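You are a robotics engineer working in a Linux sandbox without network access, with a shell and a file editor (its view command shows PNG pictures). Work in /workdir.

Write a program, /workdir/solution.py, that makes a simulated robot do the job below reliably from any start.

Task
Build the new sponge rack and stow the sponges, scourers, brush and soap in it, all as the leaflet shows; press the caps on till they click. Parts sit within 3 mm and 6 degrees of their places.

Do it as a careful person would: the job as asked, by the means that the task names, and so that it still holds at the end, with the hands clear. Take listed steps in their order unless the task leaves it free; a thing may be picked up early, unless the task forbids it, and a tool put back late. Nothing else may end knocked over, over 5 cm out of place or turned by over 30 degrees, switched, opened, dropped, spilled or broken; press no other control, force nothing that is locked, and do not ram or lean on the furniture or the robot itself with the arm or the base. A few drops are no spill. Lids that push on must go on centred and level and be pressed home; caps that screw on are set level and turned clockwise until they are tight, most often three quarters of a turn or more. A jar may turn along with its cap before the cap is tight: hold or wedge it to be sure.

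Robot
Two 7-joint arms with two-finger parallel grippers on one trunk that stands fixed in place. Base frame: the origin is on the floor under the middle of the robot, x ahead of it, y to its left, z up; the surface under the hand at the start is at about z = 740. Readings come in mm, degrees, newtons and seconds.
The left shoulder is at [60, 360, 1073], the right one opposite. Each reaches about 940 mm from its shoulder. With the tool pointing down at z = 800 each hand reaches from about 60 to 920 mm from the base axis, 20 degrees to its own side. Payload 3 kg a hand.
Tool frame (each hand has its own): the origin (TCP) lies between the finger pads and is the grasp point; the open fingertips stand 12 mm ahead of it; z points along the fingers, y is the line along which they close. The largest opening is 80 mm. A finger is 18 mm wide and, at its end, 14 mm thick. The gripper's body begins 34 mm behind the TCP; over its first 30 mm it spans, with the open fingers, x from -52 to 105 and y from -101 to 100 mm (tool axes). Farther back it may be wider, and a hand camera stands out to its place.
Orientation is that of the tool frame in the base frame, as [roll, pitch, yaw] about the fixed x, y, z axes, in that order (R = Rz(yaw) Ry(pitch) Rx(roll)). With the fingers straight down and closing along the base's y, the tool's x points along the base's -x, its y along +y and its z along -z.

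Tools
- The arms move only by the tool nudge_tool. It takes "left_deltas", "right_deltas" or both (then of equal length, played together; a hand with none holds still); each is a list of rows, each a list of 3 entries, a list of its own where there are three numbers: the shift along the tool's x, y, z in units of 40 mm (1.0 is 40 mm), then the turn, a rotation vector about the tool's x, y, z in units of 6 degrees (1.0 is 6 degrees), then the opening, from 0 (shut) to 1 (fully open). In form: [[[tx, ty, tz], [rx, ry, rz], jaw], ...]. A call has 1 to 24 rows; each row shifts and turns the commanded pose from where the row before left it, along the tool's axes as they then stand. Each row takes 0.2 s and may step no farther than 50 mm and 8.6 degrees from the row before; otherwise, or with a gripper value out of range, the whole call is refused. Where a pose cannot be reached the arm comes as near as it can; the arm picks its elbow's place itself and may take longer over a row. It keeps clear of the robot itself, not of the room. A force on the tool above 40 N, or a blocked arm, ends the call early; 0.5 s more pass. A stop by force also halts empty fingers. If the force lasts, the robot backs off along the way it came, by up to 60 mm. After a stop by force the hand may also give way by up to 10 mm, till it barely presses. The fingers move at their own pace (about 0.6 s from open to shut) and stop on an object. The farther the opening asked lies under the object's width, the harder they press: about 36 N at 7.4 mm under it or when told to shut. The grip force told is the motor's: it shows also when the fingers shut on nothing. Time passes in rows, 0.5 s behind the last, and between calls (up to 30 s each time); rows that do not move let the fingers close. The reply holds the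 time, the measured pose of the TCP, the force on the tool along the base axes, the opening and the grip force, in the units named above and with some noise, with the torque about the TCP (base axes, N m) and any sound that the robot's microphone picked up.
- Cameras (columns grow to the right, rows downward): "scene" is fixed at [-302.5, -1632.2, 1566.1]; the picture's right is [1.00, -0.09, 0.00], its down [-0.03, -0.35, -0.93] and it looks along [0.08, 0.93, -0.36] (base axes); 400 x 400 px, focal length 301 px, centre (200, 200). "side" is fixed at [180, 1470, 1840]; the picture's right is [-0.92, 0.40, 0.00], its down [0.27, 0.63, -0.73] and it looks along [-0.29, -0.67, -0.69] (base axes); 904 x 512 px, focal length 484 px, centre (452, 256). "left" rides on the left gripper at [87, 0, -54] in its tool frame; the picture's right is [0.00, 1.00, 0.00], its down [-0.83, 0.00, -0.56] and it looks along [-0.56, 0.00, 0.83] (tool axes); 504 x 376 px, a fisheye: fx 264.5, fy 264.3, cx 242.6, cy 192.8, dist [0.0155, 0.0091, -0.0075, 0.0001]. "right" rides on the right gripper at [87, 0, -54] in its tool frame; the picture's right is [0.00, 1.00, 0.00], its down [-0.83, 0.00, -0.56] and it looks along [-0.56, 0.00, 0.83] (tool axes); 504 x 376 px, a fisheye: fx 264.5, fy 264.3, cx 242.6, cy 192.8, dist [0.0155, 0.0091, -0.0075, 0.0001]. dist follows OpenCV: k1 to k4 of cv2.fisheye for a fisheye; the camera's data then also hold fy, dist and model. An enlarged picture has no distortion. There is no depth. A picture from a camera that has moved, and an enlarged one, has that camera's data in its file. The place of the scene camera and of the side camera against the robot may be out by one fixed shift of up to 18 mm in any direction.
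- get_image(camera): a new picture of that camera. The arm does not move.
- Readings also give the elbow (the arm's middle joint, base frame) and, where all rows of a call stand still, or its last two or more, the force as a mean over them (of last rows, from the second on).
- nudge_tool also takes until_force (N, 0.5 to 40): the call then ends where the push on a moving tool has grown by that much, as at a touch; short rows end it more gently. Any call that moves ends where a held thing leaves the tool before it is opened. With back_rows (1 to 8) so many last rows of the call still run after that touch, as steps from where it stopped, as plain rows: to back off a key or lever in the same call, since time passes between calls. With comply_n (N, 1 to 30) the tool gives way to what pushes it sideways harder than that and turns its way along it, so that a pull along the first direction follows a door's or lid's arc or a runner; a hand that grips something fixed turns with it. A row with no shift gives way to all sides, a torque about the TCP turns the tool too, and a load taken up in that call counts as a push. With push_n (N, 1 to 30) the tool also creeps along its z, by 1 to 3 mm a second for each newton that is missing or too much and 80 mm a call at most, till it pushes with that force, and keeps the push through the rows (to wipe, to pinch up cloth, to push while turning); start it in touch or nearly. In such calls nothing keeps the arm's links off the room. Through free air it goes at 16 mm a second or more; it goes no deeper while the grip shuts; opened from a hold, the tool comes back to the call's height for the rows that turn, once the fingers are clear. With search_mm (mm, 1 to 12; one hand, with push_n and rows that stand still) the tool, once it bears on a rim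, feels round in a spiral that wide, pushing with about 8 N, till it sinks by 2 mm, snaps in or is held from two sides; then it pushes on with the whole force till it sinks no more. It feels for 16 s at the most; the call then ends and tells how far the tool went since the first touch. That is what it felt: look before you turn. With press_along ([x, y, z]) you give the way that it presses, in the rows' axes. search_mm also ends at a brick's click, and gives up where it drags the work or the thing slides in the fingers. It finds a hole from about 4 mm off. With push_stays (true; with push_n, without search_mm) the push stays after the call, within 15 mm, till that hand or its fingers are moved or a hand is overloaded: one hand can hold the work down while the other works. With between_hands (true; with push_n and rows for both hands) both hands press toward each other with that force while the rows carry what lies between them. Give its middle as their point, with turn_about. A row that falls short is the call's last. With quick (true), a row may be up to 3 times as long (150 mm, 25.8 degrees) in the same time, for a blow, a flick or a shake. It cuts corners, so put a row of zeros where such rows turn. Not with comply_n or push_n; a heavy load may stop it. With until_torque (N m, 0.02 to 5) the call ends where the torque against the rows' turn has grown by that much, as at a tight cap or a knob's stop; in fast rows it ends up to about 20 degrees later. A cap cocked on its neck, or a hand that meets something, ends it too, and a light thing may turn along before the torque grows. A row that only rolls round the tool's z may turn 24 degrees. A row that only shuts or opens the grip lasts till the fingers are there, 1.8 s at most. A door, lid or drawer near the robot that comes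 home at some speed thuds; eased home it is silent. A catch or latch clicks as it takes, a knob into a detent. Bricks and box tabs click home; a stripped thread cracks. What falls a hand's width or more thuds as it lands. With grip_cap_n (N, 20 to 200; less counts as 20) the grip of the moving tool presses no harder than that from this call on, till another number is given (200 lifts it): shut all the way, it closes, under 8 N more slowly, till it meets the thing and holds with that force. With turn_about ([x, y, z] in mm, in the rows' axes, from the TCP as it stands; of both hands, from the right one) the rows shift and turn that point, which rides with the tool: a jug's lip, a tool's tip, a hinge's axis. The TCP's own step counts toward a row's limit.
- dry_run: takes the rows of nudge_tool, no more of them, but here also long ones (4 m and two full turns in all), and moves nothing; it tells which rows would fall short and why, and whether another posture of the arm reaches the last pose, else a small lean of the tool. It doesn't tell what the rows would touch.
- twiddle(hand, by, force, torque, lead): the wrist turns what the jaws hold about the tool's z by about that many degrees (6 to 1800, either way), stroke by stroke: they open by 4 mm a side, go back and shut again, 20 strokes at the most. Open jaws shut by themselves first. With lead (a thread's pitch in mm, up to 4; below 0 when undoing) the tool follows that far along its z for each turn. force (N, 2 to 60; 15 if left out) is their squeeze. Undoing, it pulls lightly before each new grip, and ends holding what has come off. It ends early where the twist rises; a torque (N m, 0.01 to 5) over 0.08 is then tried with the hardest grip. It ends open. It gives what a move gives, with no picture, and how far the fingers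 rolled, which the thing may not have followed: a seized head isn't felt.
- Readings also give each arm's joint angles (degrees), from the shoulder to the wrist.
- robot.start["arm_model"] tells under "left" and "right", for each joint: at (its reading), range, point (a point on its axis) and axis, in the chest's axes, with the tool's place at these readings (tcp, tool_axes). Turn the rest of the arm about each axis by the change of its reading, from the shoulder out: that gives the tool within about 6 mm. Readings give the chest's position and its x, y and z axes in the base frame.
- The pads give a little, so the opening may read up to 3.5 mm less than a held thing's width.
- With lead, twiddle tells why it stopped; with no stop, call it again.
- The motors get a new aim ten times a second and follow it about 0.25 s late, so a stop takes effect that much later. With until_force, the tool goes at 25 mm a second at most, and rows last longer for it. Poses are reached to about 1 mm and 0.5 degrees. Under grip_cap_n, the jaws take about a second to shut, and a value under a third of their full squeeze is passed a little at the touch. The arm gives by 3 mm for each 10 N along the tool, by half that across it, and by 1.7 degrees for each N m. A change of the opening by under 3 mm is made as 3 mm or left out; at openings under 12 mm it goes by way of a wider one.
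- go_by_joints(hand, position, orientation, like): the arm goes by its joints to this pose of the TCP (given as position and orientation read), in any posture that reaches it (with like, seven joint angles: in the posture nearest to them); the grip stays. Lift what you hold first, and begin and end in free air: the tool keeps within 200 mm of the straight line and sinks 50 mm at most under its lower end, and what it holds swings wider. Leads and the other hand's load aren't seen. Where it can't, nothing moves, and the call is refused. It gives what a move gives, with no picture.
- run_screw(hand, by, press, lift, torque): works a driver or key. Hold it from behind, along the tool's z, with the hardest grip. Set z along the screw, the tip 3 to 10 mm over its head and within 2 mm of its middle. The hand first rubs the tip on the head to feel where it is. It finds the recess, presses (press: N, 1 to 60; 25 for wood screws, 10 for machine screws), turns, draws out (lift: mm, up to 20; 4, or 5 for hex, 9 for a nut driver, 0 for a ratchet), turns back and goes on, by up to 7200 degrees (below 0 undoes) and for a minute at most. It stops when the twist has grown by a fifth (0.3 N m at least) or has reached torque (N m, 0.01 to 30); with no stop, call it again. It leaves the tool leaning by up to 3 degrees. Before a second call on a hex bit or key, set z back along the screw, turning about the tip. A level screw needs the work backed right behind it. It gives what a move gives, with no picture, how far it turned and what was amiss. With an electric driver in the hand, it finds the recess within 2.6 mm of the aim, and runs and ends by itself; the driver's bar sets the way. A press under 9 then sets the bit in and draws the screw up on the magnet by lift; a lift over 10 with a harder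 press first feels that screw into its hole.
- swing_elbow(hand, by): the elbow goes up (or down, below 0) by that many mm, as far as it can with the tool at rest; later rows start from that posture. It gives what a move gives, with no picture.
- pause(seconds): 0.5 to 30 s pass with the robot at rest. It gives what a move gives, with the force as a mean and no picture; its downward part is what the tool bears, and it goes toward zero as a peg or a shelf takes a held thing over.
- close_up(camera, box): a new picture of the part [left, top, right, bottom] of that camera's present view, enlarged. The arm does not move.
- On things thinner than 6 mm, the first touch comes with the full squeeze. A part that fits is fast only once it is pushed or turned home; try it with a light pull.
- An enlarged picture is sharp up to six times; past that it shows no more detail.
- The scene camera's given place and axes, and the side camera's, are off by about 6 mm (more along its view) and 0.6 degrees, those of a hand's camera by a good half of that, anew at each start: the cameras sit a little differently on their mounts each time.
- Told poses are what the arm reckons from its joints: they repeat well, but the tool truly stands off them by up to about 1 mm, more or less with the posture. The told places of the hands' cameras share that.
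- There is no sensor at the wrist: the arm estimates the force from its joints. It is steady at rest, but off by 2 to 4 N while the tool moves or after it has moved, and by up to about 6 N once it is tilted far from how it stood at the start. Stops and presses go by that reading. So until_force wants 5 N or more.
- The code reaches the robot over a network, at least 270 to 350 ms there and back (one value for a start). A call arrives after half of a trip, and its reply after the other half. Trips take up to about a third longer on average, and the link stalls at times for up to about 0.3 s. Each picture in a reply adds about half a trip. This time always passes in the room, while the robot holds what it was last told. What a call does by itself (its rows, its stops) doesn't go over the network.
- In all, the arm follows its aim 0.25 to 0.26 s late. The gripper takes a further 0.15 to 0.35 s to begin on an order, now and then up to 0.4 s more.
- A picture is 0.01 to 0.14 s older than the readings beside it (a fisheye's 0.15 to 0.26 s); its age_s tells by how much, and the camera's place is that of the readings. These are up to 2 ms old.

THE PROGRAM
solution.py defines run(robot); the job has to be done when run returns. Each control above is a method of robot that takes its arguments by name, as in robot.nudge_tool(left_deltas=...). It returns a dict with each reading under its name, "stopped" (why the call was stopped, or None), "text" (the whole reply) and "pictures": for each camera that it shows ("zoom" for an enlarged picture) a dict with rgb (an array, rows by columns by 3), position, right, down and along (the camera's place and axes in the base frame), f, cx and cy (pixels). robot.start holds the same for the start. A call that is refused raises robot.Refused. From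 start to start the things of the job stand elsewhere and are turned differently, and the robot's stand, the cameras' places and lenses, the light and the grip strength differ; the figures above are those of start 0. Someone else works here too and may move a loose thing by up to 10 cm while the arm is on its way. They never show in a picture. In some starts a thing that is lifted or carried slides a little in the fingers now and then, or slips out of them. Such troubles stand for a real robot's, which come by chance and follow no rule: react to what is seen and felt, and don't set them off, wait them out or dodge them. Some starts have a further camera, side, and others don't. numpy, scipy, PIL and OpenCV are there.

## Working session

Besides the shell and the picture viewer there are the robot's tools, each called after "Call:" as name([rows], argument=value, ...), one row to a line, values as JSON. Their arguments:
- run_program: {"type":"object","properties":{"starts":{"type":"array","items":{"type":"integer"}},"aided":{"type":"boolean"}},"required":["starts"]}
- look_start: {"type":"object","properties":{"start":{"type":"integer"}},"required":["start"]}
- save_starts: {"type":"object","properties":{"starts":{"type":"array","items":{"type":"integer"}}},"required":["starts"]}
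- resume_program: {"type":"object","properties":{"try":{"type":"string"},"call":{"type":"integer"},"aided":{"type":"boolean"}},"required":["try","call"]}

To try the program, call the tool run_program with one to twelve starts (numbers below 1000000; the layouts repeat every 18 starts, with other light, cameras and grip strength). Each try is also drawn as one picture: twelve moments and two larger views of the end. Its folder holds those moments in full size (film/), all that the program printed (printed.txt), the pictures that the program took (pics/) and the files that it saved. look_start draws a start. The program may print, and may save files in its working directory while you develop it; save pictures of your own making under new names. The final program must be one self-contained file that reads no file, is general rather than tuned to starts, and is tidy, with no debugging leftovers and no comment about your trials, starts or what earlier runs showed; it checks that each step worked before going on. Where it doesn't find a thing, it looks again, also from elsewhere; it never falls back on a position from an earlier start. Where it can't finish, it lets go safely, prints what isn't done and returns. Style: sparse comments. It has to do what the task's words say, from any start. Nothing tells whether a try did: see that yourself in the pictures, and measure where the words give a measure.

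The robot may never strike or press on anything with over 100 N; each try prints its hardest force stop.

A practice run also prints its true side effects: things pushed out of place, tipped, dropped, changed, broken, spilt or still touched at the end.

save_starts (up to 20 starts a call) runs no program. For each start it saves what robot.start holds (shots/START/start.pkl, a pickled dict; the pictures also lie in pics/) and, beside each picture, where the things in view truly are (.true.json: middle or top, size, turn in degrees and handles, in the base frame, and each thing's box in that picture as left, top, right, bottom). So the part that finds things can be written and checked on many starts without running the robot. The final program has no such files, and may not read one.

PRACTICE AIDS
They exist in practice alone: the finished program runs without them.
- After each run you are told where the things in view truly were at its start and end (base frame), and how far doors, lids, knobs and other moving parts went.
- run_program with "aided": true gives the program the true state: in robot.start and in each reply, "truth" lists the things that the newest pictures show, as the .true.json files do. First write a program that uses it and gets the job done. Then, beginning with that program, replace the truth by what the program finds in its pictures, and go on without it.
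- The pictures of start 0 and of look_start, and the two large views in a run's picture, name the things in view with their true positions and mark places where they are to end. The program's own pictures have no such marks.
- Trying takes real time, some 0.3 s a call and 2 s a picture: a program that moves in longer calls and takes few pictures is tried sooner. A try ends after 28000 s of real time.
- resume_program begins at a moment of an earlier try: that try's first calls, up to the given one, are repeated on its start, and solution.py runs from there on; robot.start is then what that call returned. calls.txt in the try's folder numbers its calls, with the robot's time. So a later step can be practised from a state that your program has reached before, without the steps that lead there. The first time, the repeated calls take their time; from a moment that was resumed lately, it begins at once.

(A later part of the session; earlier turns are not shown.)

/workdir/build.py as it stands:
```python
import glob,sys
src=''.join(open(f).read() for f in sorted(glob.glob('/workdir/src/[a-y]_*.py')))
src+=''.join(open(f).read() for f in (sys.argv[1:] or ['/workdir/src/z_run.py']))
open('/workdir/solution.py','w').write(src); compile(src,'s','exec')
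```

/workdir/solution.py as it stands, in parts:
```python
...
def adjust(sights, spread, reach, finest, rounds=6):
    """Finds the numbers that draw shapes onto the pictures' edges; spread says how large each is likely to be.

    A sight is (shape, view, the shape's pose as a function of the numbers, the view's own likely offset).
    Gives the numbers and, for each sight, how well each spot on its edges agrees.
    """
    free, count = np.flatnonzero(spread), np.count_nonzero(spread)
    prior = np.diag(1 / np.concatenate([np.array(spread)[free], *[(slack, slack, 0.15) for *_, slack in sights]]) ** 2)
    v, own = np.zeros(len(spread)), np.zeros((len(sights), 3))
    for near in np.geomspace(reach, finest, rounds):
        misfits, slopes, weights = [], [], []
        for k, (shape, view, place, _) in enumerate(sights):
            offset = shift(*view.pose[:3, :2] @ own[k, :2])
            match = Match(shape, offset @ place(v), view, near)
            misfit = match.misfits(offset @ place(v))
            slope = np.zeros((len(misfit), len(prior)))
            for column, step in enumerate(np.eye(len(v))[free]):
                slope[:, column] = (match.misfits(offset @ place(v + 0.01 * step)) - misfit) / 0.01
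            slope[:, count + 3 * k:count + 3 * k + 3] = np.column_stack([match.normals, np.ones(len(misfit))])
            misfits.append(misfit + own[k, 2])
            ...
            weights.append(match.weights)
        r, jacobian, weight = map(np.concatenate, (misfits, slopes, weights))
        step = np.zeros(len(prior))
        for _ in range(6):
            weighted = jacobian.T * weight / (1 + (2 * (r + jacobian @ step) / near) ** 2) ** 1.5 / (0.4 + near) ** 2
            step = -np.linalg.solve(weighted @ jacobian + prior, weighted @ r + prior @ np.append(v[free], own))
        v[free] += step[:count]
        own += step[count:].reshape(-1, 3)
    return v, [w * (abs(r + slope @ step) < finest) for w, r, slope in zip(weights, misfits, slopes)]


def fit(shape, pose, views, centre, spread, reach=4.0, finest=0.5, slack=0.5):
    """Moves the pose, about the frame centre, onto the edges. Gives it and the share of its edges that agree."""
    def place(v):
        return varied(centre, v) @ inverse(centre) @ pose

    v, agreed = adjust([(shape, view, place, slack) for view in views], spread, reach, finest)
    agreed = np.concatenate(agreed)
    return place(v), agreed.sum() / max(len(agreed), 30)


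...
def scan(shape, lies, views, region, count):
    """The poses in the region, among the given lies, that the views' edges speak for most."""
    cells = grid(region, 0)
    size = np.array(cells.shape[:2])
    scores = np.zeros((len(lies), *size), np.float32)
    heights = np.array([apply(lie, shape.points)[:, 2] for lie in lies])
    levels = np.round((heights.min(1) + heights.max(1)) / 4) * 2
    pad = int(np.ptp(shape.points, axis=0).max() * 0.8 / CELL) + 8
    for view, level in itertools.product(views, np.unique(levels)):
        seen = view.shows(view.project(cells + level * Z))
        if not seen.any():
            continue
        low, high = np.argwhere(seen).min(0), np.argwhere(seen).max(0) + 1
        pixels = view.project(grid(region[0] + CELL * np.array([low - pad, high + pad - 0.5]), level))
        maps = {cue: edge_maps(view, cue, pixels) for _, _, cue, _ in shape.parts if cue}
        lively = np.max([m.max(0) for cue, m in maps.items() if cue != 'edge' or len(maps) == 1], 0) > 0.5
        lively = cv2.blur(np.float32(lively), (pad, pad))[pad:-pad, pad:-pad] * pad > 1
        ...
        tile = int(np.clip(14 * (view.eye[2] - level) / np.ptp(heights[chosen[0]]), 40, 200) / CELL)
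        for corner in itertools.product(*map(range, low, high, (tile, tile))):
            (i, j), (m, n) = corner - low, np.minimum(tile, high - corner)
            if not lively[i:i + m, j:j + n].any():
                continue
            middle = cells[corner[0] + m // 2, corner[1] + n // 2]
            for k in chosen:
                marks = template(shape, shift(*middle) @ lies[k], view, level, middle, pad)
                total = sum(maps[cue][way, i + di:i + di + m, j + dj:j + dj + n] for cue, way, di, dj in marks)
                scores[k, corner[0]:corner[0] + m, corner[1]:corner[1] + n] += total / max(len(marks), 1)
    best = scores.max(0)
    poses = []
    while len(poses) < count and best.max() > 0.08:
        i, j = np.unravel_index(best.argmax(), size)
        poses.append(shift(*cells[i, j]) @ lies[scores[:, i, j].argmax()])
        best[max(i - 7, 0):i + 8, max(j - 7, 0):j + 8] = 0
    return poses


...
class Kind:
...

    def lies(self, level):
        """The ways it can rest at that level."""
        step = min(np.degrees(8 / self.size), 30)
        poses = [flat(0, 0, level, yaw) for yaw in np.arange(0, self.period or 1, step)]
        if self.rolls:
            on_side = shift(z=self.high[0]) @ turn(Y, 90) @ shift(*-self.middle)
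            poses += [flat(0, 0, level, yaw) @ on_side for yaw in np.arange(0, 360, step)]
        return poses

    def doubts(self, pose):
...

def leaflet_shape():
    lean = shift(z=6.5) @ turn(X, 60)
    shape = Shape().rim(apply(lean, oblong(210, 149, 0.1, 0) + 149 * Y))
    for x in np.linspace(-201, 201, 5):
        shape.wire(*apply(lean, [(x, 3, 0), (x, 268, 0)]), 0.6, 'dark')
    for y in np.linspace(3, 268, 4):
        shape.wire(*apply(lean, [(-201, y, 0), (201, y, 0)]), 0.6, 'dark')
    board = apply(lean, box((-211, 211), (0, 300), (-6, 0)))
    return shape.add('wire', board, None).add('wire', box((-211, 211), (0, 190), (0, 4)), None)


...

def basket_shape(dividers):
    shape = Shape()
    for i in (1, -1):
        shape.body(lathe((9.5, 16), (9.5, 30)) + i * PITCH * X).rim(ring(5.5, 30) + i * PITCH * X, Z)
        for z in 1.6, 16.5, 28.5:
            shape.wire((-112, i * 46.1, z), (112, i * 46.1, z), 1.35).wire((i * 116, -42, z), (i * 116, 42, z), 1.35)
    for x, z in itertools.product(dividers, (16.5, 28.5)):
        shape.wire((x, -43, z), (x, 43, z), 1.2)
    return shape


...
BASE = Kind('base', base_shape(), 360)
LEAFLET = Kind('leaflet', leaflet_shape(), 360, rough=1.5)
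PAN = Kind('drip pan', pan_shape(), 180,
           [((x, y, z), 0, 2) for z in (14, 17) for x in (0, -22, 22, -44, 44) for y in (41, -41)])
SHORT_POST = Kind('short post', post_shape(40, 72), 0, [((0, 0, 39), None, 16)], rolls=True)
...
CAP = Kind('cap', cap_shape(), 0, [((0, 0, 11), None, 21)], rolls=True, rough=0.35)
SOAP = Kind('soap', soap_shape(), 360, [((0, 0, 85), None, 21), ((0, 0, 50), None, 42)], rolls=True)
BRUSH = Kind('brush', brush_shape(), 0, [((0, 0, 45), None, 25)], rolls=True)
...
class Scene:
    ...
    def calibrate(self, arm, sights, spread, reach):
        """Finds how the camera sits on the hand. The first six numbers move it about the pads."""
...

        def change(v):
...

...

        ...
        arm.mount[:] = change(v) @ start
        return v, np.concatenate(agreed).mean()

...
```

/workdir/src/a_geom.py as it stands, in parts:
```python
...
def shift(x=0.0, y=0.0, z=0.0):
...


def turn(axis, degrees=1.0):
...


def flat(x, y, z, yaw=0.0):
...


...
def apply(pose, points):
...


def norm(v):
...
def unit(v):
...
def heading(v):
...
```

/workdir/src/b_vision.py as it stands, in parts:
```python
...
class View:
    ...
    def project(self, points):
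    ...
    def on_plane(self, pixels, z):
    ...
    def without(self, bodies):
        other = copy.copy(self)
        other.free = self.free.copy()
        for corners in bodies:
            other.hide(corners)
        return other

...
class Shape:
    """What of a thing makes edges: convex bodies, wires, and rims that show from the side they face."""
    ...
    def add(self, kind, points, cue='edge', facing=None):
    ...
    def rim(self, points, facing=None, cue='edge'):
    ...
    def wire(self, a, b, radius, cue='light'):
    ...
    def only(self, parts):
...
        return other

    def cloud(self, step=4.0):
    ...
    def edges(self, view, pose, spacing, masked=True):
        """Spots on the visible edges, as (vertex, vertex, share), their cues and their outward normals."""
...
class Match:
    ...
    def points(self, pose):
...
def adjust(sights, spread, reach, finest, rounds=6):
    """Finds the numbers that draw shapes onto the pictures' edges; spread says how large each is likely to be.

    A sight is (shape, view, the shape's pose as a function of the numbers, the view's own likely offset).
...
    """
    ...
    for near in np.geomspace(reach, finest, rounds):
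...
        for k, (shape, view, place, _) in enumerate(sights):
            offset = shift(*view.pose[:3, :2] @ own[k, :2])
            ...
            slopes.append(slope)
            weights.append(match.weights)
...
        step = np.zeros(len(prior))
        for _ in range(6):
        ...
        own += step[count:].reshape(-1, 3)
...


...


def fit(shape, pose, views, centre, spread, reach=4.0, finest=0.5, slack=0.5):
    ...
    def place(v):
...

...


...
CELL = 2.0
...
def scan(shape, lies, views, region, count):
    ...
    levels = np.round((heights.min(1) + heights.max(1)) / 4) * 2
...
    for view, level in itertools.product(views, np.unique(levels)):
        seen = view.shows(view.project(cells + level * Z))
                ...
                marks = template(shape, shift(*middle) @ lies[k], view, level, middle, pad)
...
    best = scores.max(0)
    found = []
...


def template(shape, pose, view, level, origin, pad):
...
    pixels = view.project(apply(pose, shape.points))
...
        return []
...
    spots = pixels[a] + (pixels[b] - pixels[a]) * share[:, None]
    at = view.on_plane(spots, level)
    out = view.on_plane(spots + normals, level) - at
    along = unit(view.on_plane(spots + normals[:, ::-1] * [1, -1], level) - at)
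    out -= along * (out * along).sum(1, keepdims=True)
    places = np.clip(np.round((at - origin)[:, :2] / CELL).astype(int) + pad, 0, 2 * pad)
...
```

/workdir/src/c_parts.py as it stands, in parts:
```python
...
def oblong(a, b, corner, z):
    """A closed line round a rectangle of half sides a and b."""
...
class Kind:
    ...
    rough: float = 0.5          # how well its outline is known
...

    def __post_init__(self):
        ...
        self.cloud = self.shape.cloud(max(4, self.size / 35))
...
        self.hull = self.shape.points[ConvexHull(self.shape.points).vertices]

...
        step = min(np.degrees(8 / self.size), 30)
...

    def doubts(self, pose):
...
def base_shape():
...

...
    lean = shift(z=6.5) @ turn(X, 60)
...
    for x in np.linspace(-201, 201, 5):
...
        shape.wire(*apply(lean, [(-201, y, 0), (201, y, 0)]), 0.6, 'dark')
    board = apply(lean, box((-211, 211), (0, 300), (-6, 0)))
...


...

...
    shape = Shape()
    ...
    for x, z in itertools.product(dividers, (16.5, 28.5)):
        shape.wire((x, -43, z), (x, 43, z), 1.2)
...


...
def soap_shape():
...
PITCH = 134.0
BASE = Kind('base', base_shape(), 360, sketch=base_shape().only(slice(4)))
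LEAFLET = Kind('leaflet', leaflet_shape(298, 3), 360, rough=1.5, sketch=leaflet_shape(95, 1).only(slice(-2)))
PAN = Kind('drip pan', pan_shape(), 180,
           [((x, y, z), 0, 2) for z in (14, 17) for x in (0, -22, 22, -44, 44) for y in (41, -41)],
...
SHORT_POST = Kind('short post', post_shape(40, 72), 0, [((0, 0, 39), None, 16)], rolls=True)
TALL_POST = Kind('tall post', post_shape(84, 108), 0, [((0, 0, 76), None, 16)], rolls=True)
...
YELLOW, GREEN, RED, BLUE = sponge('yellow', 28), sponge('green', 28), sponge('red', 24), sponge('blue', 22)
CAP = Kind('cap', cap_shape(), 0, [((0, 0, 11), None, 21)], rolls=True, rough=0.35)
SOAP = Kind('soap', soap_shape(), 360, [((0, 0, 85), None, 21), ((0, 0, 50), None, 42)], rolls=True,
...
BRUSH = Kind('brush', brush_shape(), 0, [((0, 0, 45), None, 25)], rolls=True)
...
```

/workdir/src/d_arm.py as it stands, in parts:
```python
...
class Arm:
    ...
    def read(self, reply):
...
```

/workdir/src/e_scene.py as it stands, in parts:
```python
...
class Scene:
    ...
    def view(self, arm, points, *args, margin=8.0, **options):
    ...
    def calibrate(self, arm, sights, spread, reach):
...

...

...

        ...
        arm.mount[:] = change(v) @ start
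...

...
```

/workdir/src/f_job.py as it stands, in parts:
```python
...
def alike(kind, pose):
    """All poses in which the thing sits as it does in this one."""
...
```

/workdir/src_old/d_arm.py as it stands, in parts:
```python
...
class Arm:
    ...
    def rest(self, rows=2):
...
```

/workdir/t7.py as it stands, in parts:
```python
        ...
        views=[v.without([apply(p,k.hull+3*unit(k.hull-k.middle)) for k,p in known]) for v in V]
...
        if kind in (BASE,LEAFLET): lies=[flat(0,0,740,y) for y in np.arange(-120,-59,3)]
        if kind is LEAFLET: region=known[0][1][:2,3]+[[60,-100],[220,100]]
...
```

```bash
cd /workdir && cat > sub.py <<'E'
def sub(f,a,b,n=1):
    f='/workdir/'+(f if '/' in f else {'a':'src/a_geom.py','b':'src/b_vision.py','c':'src/c_parts.py','d':'src/d_arm.py','e':'src/e_scene.py','f':'src/f_job.py','g':'src/g_job.py','z':'src/z_run.py'}[f])
    s=open(f).read(); assert s.count(a)>=1,(f,a); open(f,'w').write(s.replace(a,b) if n==0 else s.replace(a,b,n))
E
grep -n "def only" -A4 src/b_vision.py | head; grep -n "main" src/c_parts.py; python - <<'E'
from sub import sub
sub('b','''        other = copy.copy(self)
        other.parts = self.parts[parts]
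        return other
''','''        other = Shape()
        for ids, *rest in self.parts[parts]:
            other.add(rest[0], self.points[ids], *rest[1:])
        return other
''')
sub('b','''    Gives the numbers and, for each sight, how well each spot on its edges agrees.''','''    Gives the numbers and the share of the edges that agree, all sides of a shape counting alike.''')
sub('b','''        misfits, slopes, weights = [], [], []
''','''        misfits, slopes, weights, votes = [], [], [], []
''')
sub('b','''            weights.append(match.weights)
        r, jacobian, weight = map(np.concatenate, (misfits, slopes, weights))
''','''            weights.append(match.weights)
            votes.append(evenly(match.normals))
        r, jacobian, weight, vote = map(np.concatenate, (misfits, slopes, weights, votes))
''')
sub('b','''    return v, [w * (abs(r + slope @ step) < finest) for w, r, slope in zip(weights, misfits, slopes)]
''','''    return v, (weight * (abs(r + jacobian @ step) < finest)) @ vote / max(vote.sum(), 2.5)


def evenly(normals):
    """Weights by which a long straight edge counts for little more than a short one."""
    ways = np.round(heading(normals.T) / 45).astype(int) % 8
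    return 1 / (np.bincount(ways, minlength=8)[ways] + 4)
''')
sub('b','''    v, agreed = adjust([(shape, view, place, slack) for view in views], spread, reach, finest)
    agreed = np.concatenate(agreed)
    return place(v), agreed.sum() / max(len(agreed), 30)
''','''    v, share = adjust([(shape, view, place, slack) for view in views], spread, reach, finest)
    return place(v), share
''')
sub('e','''        v, agreed = adjust(''','''        v, share = adjust(''')
sub('e','''        return v, np.concatenate(agreed).mean()''','''        return v, share''')
sub('c','''    main: int = None            # so many parts of its shape are enough to search with
''','''    sketch: Shape = None        # as much of its shape as it takes to search for it
''')
sub('c','''        self.sketch = self.shape.only(slice(self.main))
''','''        self.sketch = self.sketch or self.shape
''')
sub('c',"360, main=4)","360, sketch=base_shape().only(slice(4)))")
sub('c','''SPONGE_BASKET = Kind('sponge basket', basket_shape([0]), 180, [((0, 0, 22.5), 90, 2.4)], airy=True, main=8)
BRUSH_BASKET = Kind('brush basket', basket_shape([0, -58, 58]), 180, [((0, 0, 22.5), 90, 2.4)], airy=True, main=8)
''','''SPONGE_BASKET, BRUSH_BASKET = basket('sponge', [0]), basket('brush', [0, -58, 58])
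''')
sub('c','''def basket_shape(dividers):''','''def basket(name, dividers):''')
sub('c','''        shape.wire((x, -43, z), (x, 43, z), 1.2)
    return shape
''','''        shape.wire((x, -43, z), (x, 43, z), 1.2)
    return Kind(f'{name} basket', shape, 180, [((0, 0, 22.5), 90, 2.4)], airy=True, sketch=shape.only(slice(8)))
''')
sub('c',"((0, 0, 50), None, 42)], rolls=True)","((0, 0, 50), None, 42)], rolls=True,\n            sketch=soap_shape().only(slice(1, None)))")
sub('c',"for y in (41, -41)])","for y in (41, -41)],\n           sketch=Shape().rim(oblong(110.4, 42.2, 8.6, 16), cue='light'))")
sub('c',"Kind('leaflet', leaflet_shape(), 360, rough=1.5)","Kind('leaflet', leaflet_shape(298, 3), 360, rough=1.5, sketch=leaflet_shape(95, 1).only(slice(-2)))")
sub('c','''def leaflet_shape():
    lean = shift(z=6.5) @ turn(X, 60)
    shape = Shape().rim(apply(lean, oblong(210, 149, 0.1, 0) + 149 * Y))
    for x in np.linspace(-201, 201, 5):
        shape.wire(*apply(lean, [(x, 3, 0), (x, 268, 0)]), 0.6, 'dark')
    for y in np.linspace(3, 268, 4):
''','''def leaflet_shape(height, rows):
    lean = shift(z=6.5) @ turn(X, 60)
    shape = Shape().rim(apply(lean, [(-210, height, 0), (-210, 0, 0), (210, 0, 0), (210, height, 0)]))
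    for x in np.linspace(-201, 201, 5):
        shape.wire(*apply(lean, [(x, 3, 0), (x, 3 + 88.3 * rows, 0)]), 0.6, 'dark')
    for y in 3 + 88.3 * np.arange(rows + 1):
''')
sub('c','''    def lies(self, level):
        """The ways it can rest at that level."""
        step = min(np.degrees(8 / self.size), 30)
        poses = [flat(0, 0, level, yaw) for yaw in np.arange(0, self.period or 1, step)]
        if self.rolls:
            on_side = shift(z=self.high[0]) @ turn(Y, 90) @ shift(*-self.middle)
            poses += [flat(0, 0, level, yaw) @ on_side for yaw in np.arange(0, 360, step)]
        return poses
''','''    def lies(self, level, fallen=False):
        """The ways it can rest at that level, upright or on its side."""
        step = min(np.degrees(8 / self.size), 30)
        if not fallen:
            return [flat(0, 0, level, yaw) for yaw in np.arange(0, self.period or 1, 30 if self.rolls else step)]
        on_side = shift(z=self.high[1]) @ turn(X, 90) @ shift(*-self.middle)
        return [flat(0, 0, level, yaw) @ on_side for yaw in np.arange(0, 180 if self.period == 180 else 360, step)]
''')
sub('b','''    pad = int(np.ptp(shape.points, axis=0).max() * 0.8 / CELL) + 8
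''','''    pad = int(max(norm(apply(lie, shape.points)[:, :2]).max() for lie in lies) / CELL + 0.4 * np.ptp(heights) / CELL) + 8
''')
sub('b','''                total = sum(maps[cue][way, i + di:i + di + m, j + dj:j + dj + n] for cue, way, di, dj in marks)
                scores[k, corner[0]:corner[0] + m, corner[1]:corner[1] + n] += total / max(len(marks), 1)
''','''                scores[k, corner[0]:corner[0] + m, corner[1]:corner[1] + n] += sum(
                    weight * maps[cue][way, i + di:i + di + m, j + dj:j + dj + n] for weight, cue, way, di, dj in marks)
''')
s=open('src/b_vision.py').read()
s=s[:s.index('def template(')]+'''def template(shape, pose, view, level, origin, pad):
    """The shape's edges in a plan at that level, as (weight, cue, heading, cell, cell)."""
    pixels = view.project(apply(pose, shape.points))
    found = shape.edges(view, pose, np.ptp(pixels, axis=0).sum() / 24 + 1, masked=False)
    if not found:
        return []
    a, b, share, normals = (np.concatenate([part[k] for part in found]) for k in (0, 1, 2, 4))
    spots = pixels[a] + (pixels[b] - pixels[a]) * share[:, None]
    at = view.on_plane(spots, level)
    out = view.on_plane(spots + normals, level) - at
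    along = unit(view.on_plane(spots + normals[:, ::-1] * [1, -1], level) - at)
    out -= along * (out * along).sum(1, keepdims=True)
    places = np.clip(np.round((at - origin)[:, :2] / CELL).astype(int) + pad, 0, 2 * pad)
    weights = evenly(normals)
    cues = [part[3] for part in found for _ in part[0]]
    return list(zip((weights / weights.sum()).tolist(), cues, np.round(heading(out.T) / 22.5).astype(int) % 16, *places.T))


'''
open('src/b_vision.py','w').write(s)
sub('t7.py' if 0 else './t7.py','''        lies=kind.lies(747)
''','''        lies=kind.lies(747)+(kind.lies(747,True) if kind in (CAP,SOAP) else [])
''')
E
(python t7.py 0 1 2 3 4 > v/o1 & python t7.py 13 5 6 7 8 > v/o2; wait; cat v/o1 v/o2 | grep -v "^  cap")
```

```text
119:    def only(self, parts):
120-        other = copy.copy(self)
121-        other.parts = self.parts[parts]
122-        return other
123-
36:    main: int = None            # so many parts of its shape are enough to search with
43:        self.sketch = self.shape.only(slice(self.main))
143:BASE = Kind('base', base_shape(), 360, main=4)
149:SPONGE_BASKET = Kind('sponge basket', basket_shape([0]), 180, [((0, 0, 22.5), 90, 2.4)], airy=True, main=8)
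150:BRUSH_BASKET = Kind('brush basket', basket_shape([0, -58, 58]), 180, [((0, 0, 22.5), 90, 2.4)], airy=True, main=8)
== 0
 base 0.71/1.5(0.3) 5s
  leaflet 0.37/0.3 [696.5, 148.9, 739.4, -89.4, 0.0] 2s spong 0.78/1.4(0.7) 13s spong 0.73/0.8(0.2) 13s yello 0.92/2.4(0.2) green 0.91/1.8(0.2) red s 0.90/1.8(0.2) blue  0.87/2.1(0.2) drip  0.55/1.4(0.4) brush 0.57/1.2(0.5) scour 0.41/1.5(1.0) scour 0.54/1.0(0.9) soap 0.45/1.1(0.6) tall  0.86/1.1(1.0) tall  0.81/1.2(0.7) short 0.79/1.8(0.9) short 0.82/1.3(0.5)
== 1
 base 0.60/0.6(0.4)leaflet none
 spong 0.61/0.4(0.4) 6s
  sponge basket 0.22/0.5 [528.3, 40.7, 747.0, 175.7, 0.9] 7s yello 0.72/1.0(0.3) green 0.85/1.3(0.2) red s 0.89/1.1(0.3) blue  0.79/1.2(0.3)
  drip pan 0.33/0.6 [397.2, 33.7, 752.0, -178.6, 3.9] 1s brush 0.52/1.1(0.4) scour 0.61/0.8(0.8) scour 0.67/0.5(1.0) soap 0.56/1.3(0.4)
  tall post 0.78/0.5 [295.3, -260.3, 746.9, 0.0, 1.6] 1s tall  0.74/0.5(0.9) short 0.79/0.5(0.9)
  short post 0.63/0.6 [602.6, -111.9, 747.3, -0.0, 2.4] 1s
== 2
 base 0.63/0.7(0.4)leaflet none

  sponge basket 0.23/0.5 [547.6, 7.7, 748.1, 136.3, 1.5] 7s
  sponge basket 0.24/0.4 [580.4, 97.9, 748.9, 179.0, 1.9] 7s yello 0.84/1.3(0.2) green 0.82/1.3(0.2) red s 0.91/1.3(0.2) blue  0.79/0.8(0.3) drip  0.54/0.5(0.8) brush 0.64/1.1(0.5)
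  scourer 0.93/0.8 [332.9, -265.2, 747.5, 0.1, 0.4] 0s scour 0.49/1.0(0.8) soap 0.67/1.1(0.5) tall  0.74/0.4(0.9) tall  0.67/0.4(0.8)
  short post 0.57/0.5 [642.5, -110.8, 747.1, -0.0, 1.2] 1s
  short post 0.47/0.5 [708.9, 43.4, 745.7, 0.0, 1.4] 1s
== 3
 base 0.62/0.5(0.4)
  leaflet 0.16/0.1 [700.0, 255.1, 739.9, -81.5, 0.0] 1s spong 0.57/0.4(0.4) 6s
  sponge basket 0.20/0.5 [552.0, 119.7, 745.5, 136.4, 2.7] 6s yello 0.67/1.5(0.3) green 0.83/1.2(0.3) red s 0.74/1.2(0.3) blue  0.68/0.9(0.4) drip  0.49/0.7(0.6) brush 0.59/1.0(0.5)
  scourer 0.51/0.6 [341.6, -110.1, 748.2, 0.3, 0.1] 0s scour 0.45/0.7(1.0) soap 0.70/0.9(0.4) tall  0.62/0.7(0.9) tall  0.66/0.5(1.0) short 0.80/0.5(0.9)
  short post 0.60/0.7 [610.2, -72.6, 747.0, 0.1, 1.2] 1s
== 4
 base 0.52/0.4(0.3)
  leaflet 0.32/0.1 [691.9, 98.9, 740.1, -90.0, 0.0] 1s spong 0.43/0.4(0.6) 7s
  sponge basket 0.25/0.4 [560.0, -18.6, 747.3, 114.6, 0.7] 7s yello 0.69/1.2(0.4) green 1.00/1.3(0.2) red s 0.96/1.3(0.2) blue  0.57/0.8(0.4)
  drip pan 0.55/0.5 [526.4, 177.2, 745.7, 93.0, 3.2] 1s brush 0.76/1.0(0.3)
  scourer 0.72/0.6 [372.4, -198.8, 746.5, -0.1, 0.1] 0s scour 0.50/1.0(0.8) soap 0.66/1.2(0.2) tall  0.63/0.7(0.8) tall  0.69/0.8(0.7) short 0.64/0.6(0.9)
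  short post 0.54/0.7 [468.0, -4.9, 746.5, 0.0, 0.8] 1s
== 13
 base 0.71/1.4(0.3) 5s
  leaflet 0.60/0.1 [747.4, 133.1, 739.9, -90.9, 0.0] 2s spong 0.68/1.4(0.9) 13s spong 0.66/1.2(0.4) 13s yello 1.00/2.0(0.3) green 0.97/1.6(0.2) red s 1.00/1.6(0.3) blue  0.91/1.7(0.3) drip  0.53/1.6(0.4) brush 0.57/1.4(0.5)
  scourer 0.65/1.0 [386.1, -201.0, 744.8, 0.1, 0.2] 0s scour 0.47/1.5(0.9) soap 0.59/0.7(0.4) tall  0.80/1.2(0.9) tall  0.70/1.2(0.6) short 0.69/1.5(0.9) short 0.66/1.4(0.6)
== 5
 base 0.63/0.5(0.3)leaflet none

  sponge basket 0.23/0.5 [551.5, 14.4, 744.3, 136.3, 2.4] 7s
  sponge basket 0.19/0.4 [456.5, 79.8, 744.1, 58.3, 0.8] 6s yello 0.69/1.1(0.2) green 1.00/1.2(0.2) red s 0.87/1.3(0.2) blue  0.73/1.2(0.2)
  drip pan 0.41/0.5 [448.0, 81.1, 749.2, -179.4, 4.1] 1s brush 0.91/1.1(0.2) scour 0.56/0.7(0.7)
  scourer 0.40/0.6 [441.8, -217.9, 746.8, -0.2, 0.0] 0s soap 0.72/1.0(0.4)
  tall post 0.69/0.5 [459.7, 193.6, 746.6, 0.0, 1.6] 1s tall  0.70/0.5(0.8)
  short post 0.53/0.6 [435.4, -264.7, 746.7, 0.0, 0.6] 1s
  short post 0.52/0.4 [626.1, 664.4, 747.1, -0.1, 2.4] 1s
== 6
 base 0.58/0.7(0.5)
  leaflet 0.08/0.1 [672.7, 184.1, 740.0, -59.7, 0.0] 1s
  sponge basket 0.20/0.5 [532.5, 56.3, 746.7, -3.2, 4.0] 6s spong 0.67/0.4(0.3) 6s yello 0.75/1.0(0.3) green 0.93/1.2(0.2) red s 0.88/1.2(0.2) blue  0.74/1.0(0.2) drip  0.55/0.8(0.6) brush 0.57/1.0(0.4)
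  scourer 0.79/0.7 [285.2, -300.5, 747.4, -0.1, 0.2] 0s scour 0.48/0.9(1.0)
  soap 0.28/1.2 [421.1, -142.6, 767.9, -110.1, 89.4] 1s tall  0.68/0.5(0.9) tall  0.66/0.5(1.0)
  short post 0.67/0.6 [579.2, -152.3, 747.0, -0.0, 2.0] 1s
  short post 0.64/0.6 [586.0, -156.1, 746.3, 0.1, 1.9] 1s
== 7
 base 0.73/0.7(0.3)
  leaflet 0.22/0.2 [691.9, 129.0, 740.1, -92.6, 0.0] 1s spong 0.62/0.5(0.5) 7s spong 0.78/0.4(0.2) 6s yello 0.93/1.4(0.2) green 0.76/1.2(0.3) red s 0.86/1.2(0.2) blue  0.85/1.2(0.2) drip  0.56/0.6(0.8) brush 0.60/1.0(0.3)
  scourer 0.76/0.7 [361.2, -220.7, 747.0, -0.1, 0.1] 0s scour 0.50/0.9(0.8) soap 0.57/0.9(0.6) tall  0.73/0.7(1.0)
  tall post 0.76/0.6 [614.1, -162.7, 746.7, -0.0, 0.3] 2s short 0.63/0.8(0.9)
  short post 0.67/0.6 [636.3, -174.9, 747.1, 0.0, 1.1] 1s
== 8
 base 0.49/0.5(0.4)leaflet none
 spong 0.61/0.5(0.3) 6s
  sponge basket 0.23/0.4 [548.6, 150.8, 747.8, 0.5, 3.5] 6s yello 0.68/1.0(0.4) green 0.97/1.3(0.2) red s 0.76/1.0(0.3) blue  0.72/1.1(0.2) drip  0.44/0.5(0.9) brush 0.79/1.0(0.3) scour 0.56/1.0(0.8) scour 0.73/0.7(0.7) soap 0.52/0.7(0.8) tall  0.71/0.5(0.9) tall  0.56/0.7(1.0) short 0.80/0.5(0.9)
  short post 0.66/0.6 [651.4, -177.0, 746.7, -0.1, 2.3] 1s/workdir/src/b_vision.py:311: RuntimeWarning: divide by zero encountered in scalar divide
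  tile = int(np.clip(14 * (view.eye[2] - level) / np.ptp(heights[chosen[0]]), 40, 200) / CELL)
/workdir/src/b_vision.py:311: RuntimeWarning: divide by zero encountered in scalar divide
  tile = int(np.clip(14 * (view.eye[2] - level) / np.ptp(heights[chosen[0]]), 40, 200) / CELL)
```

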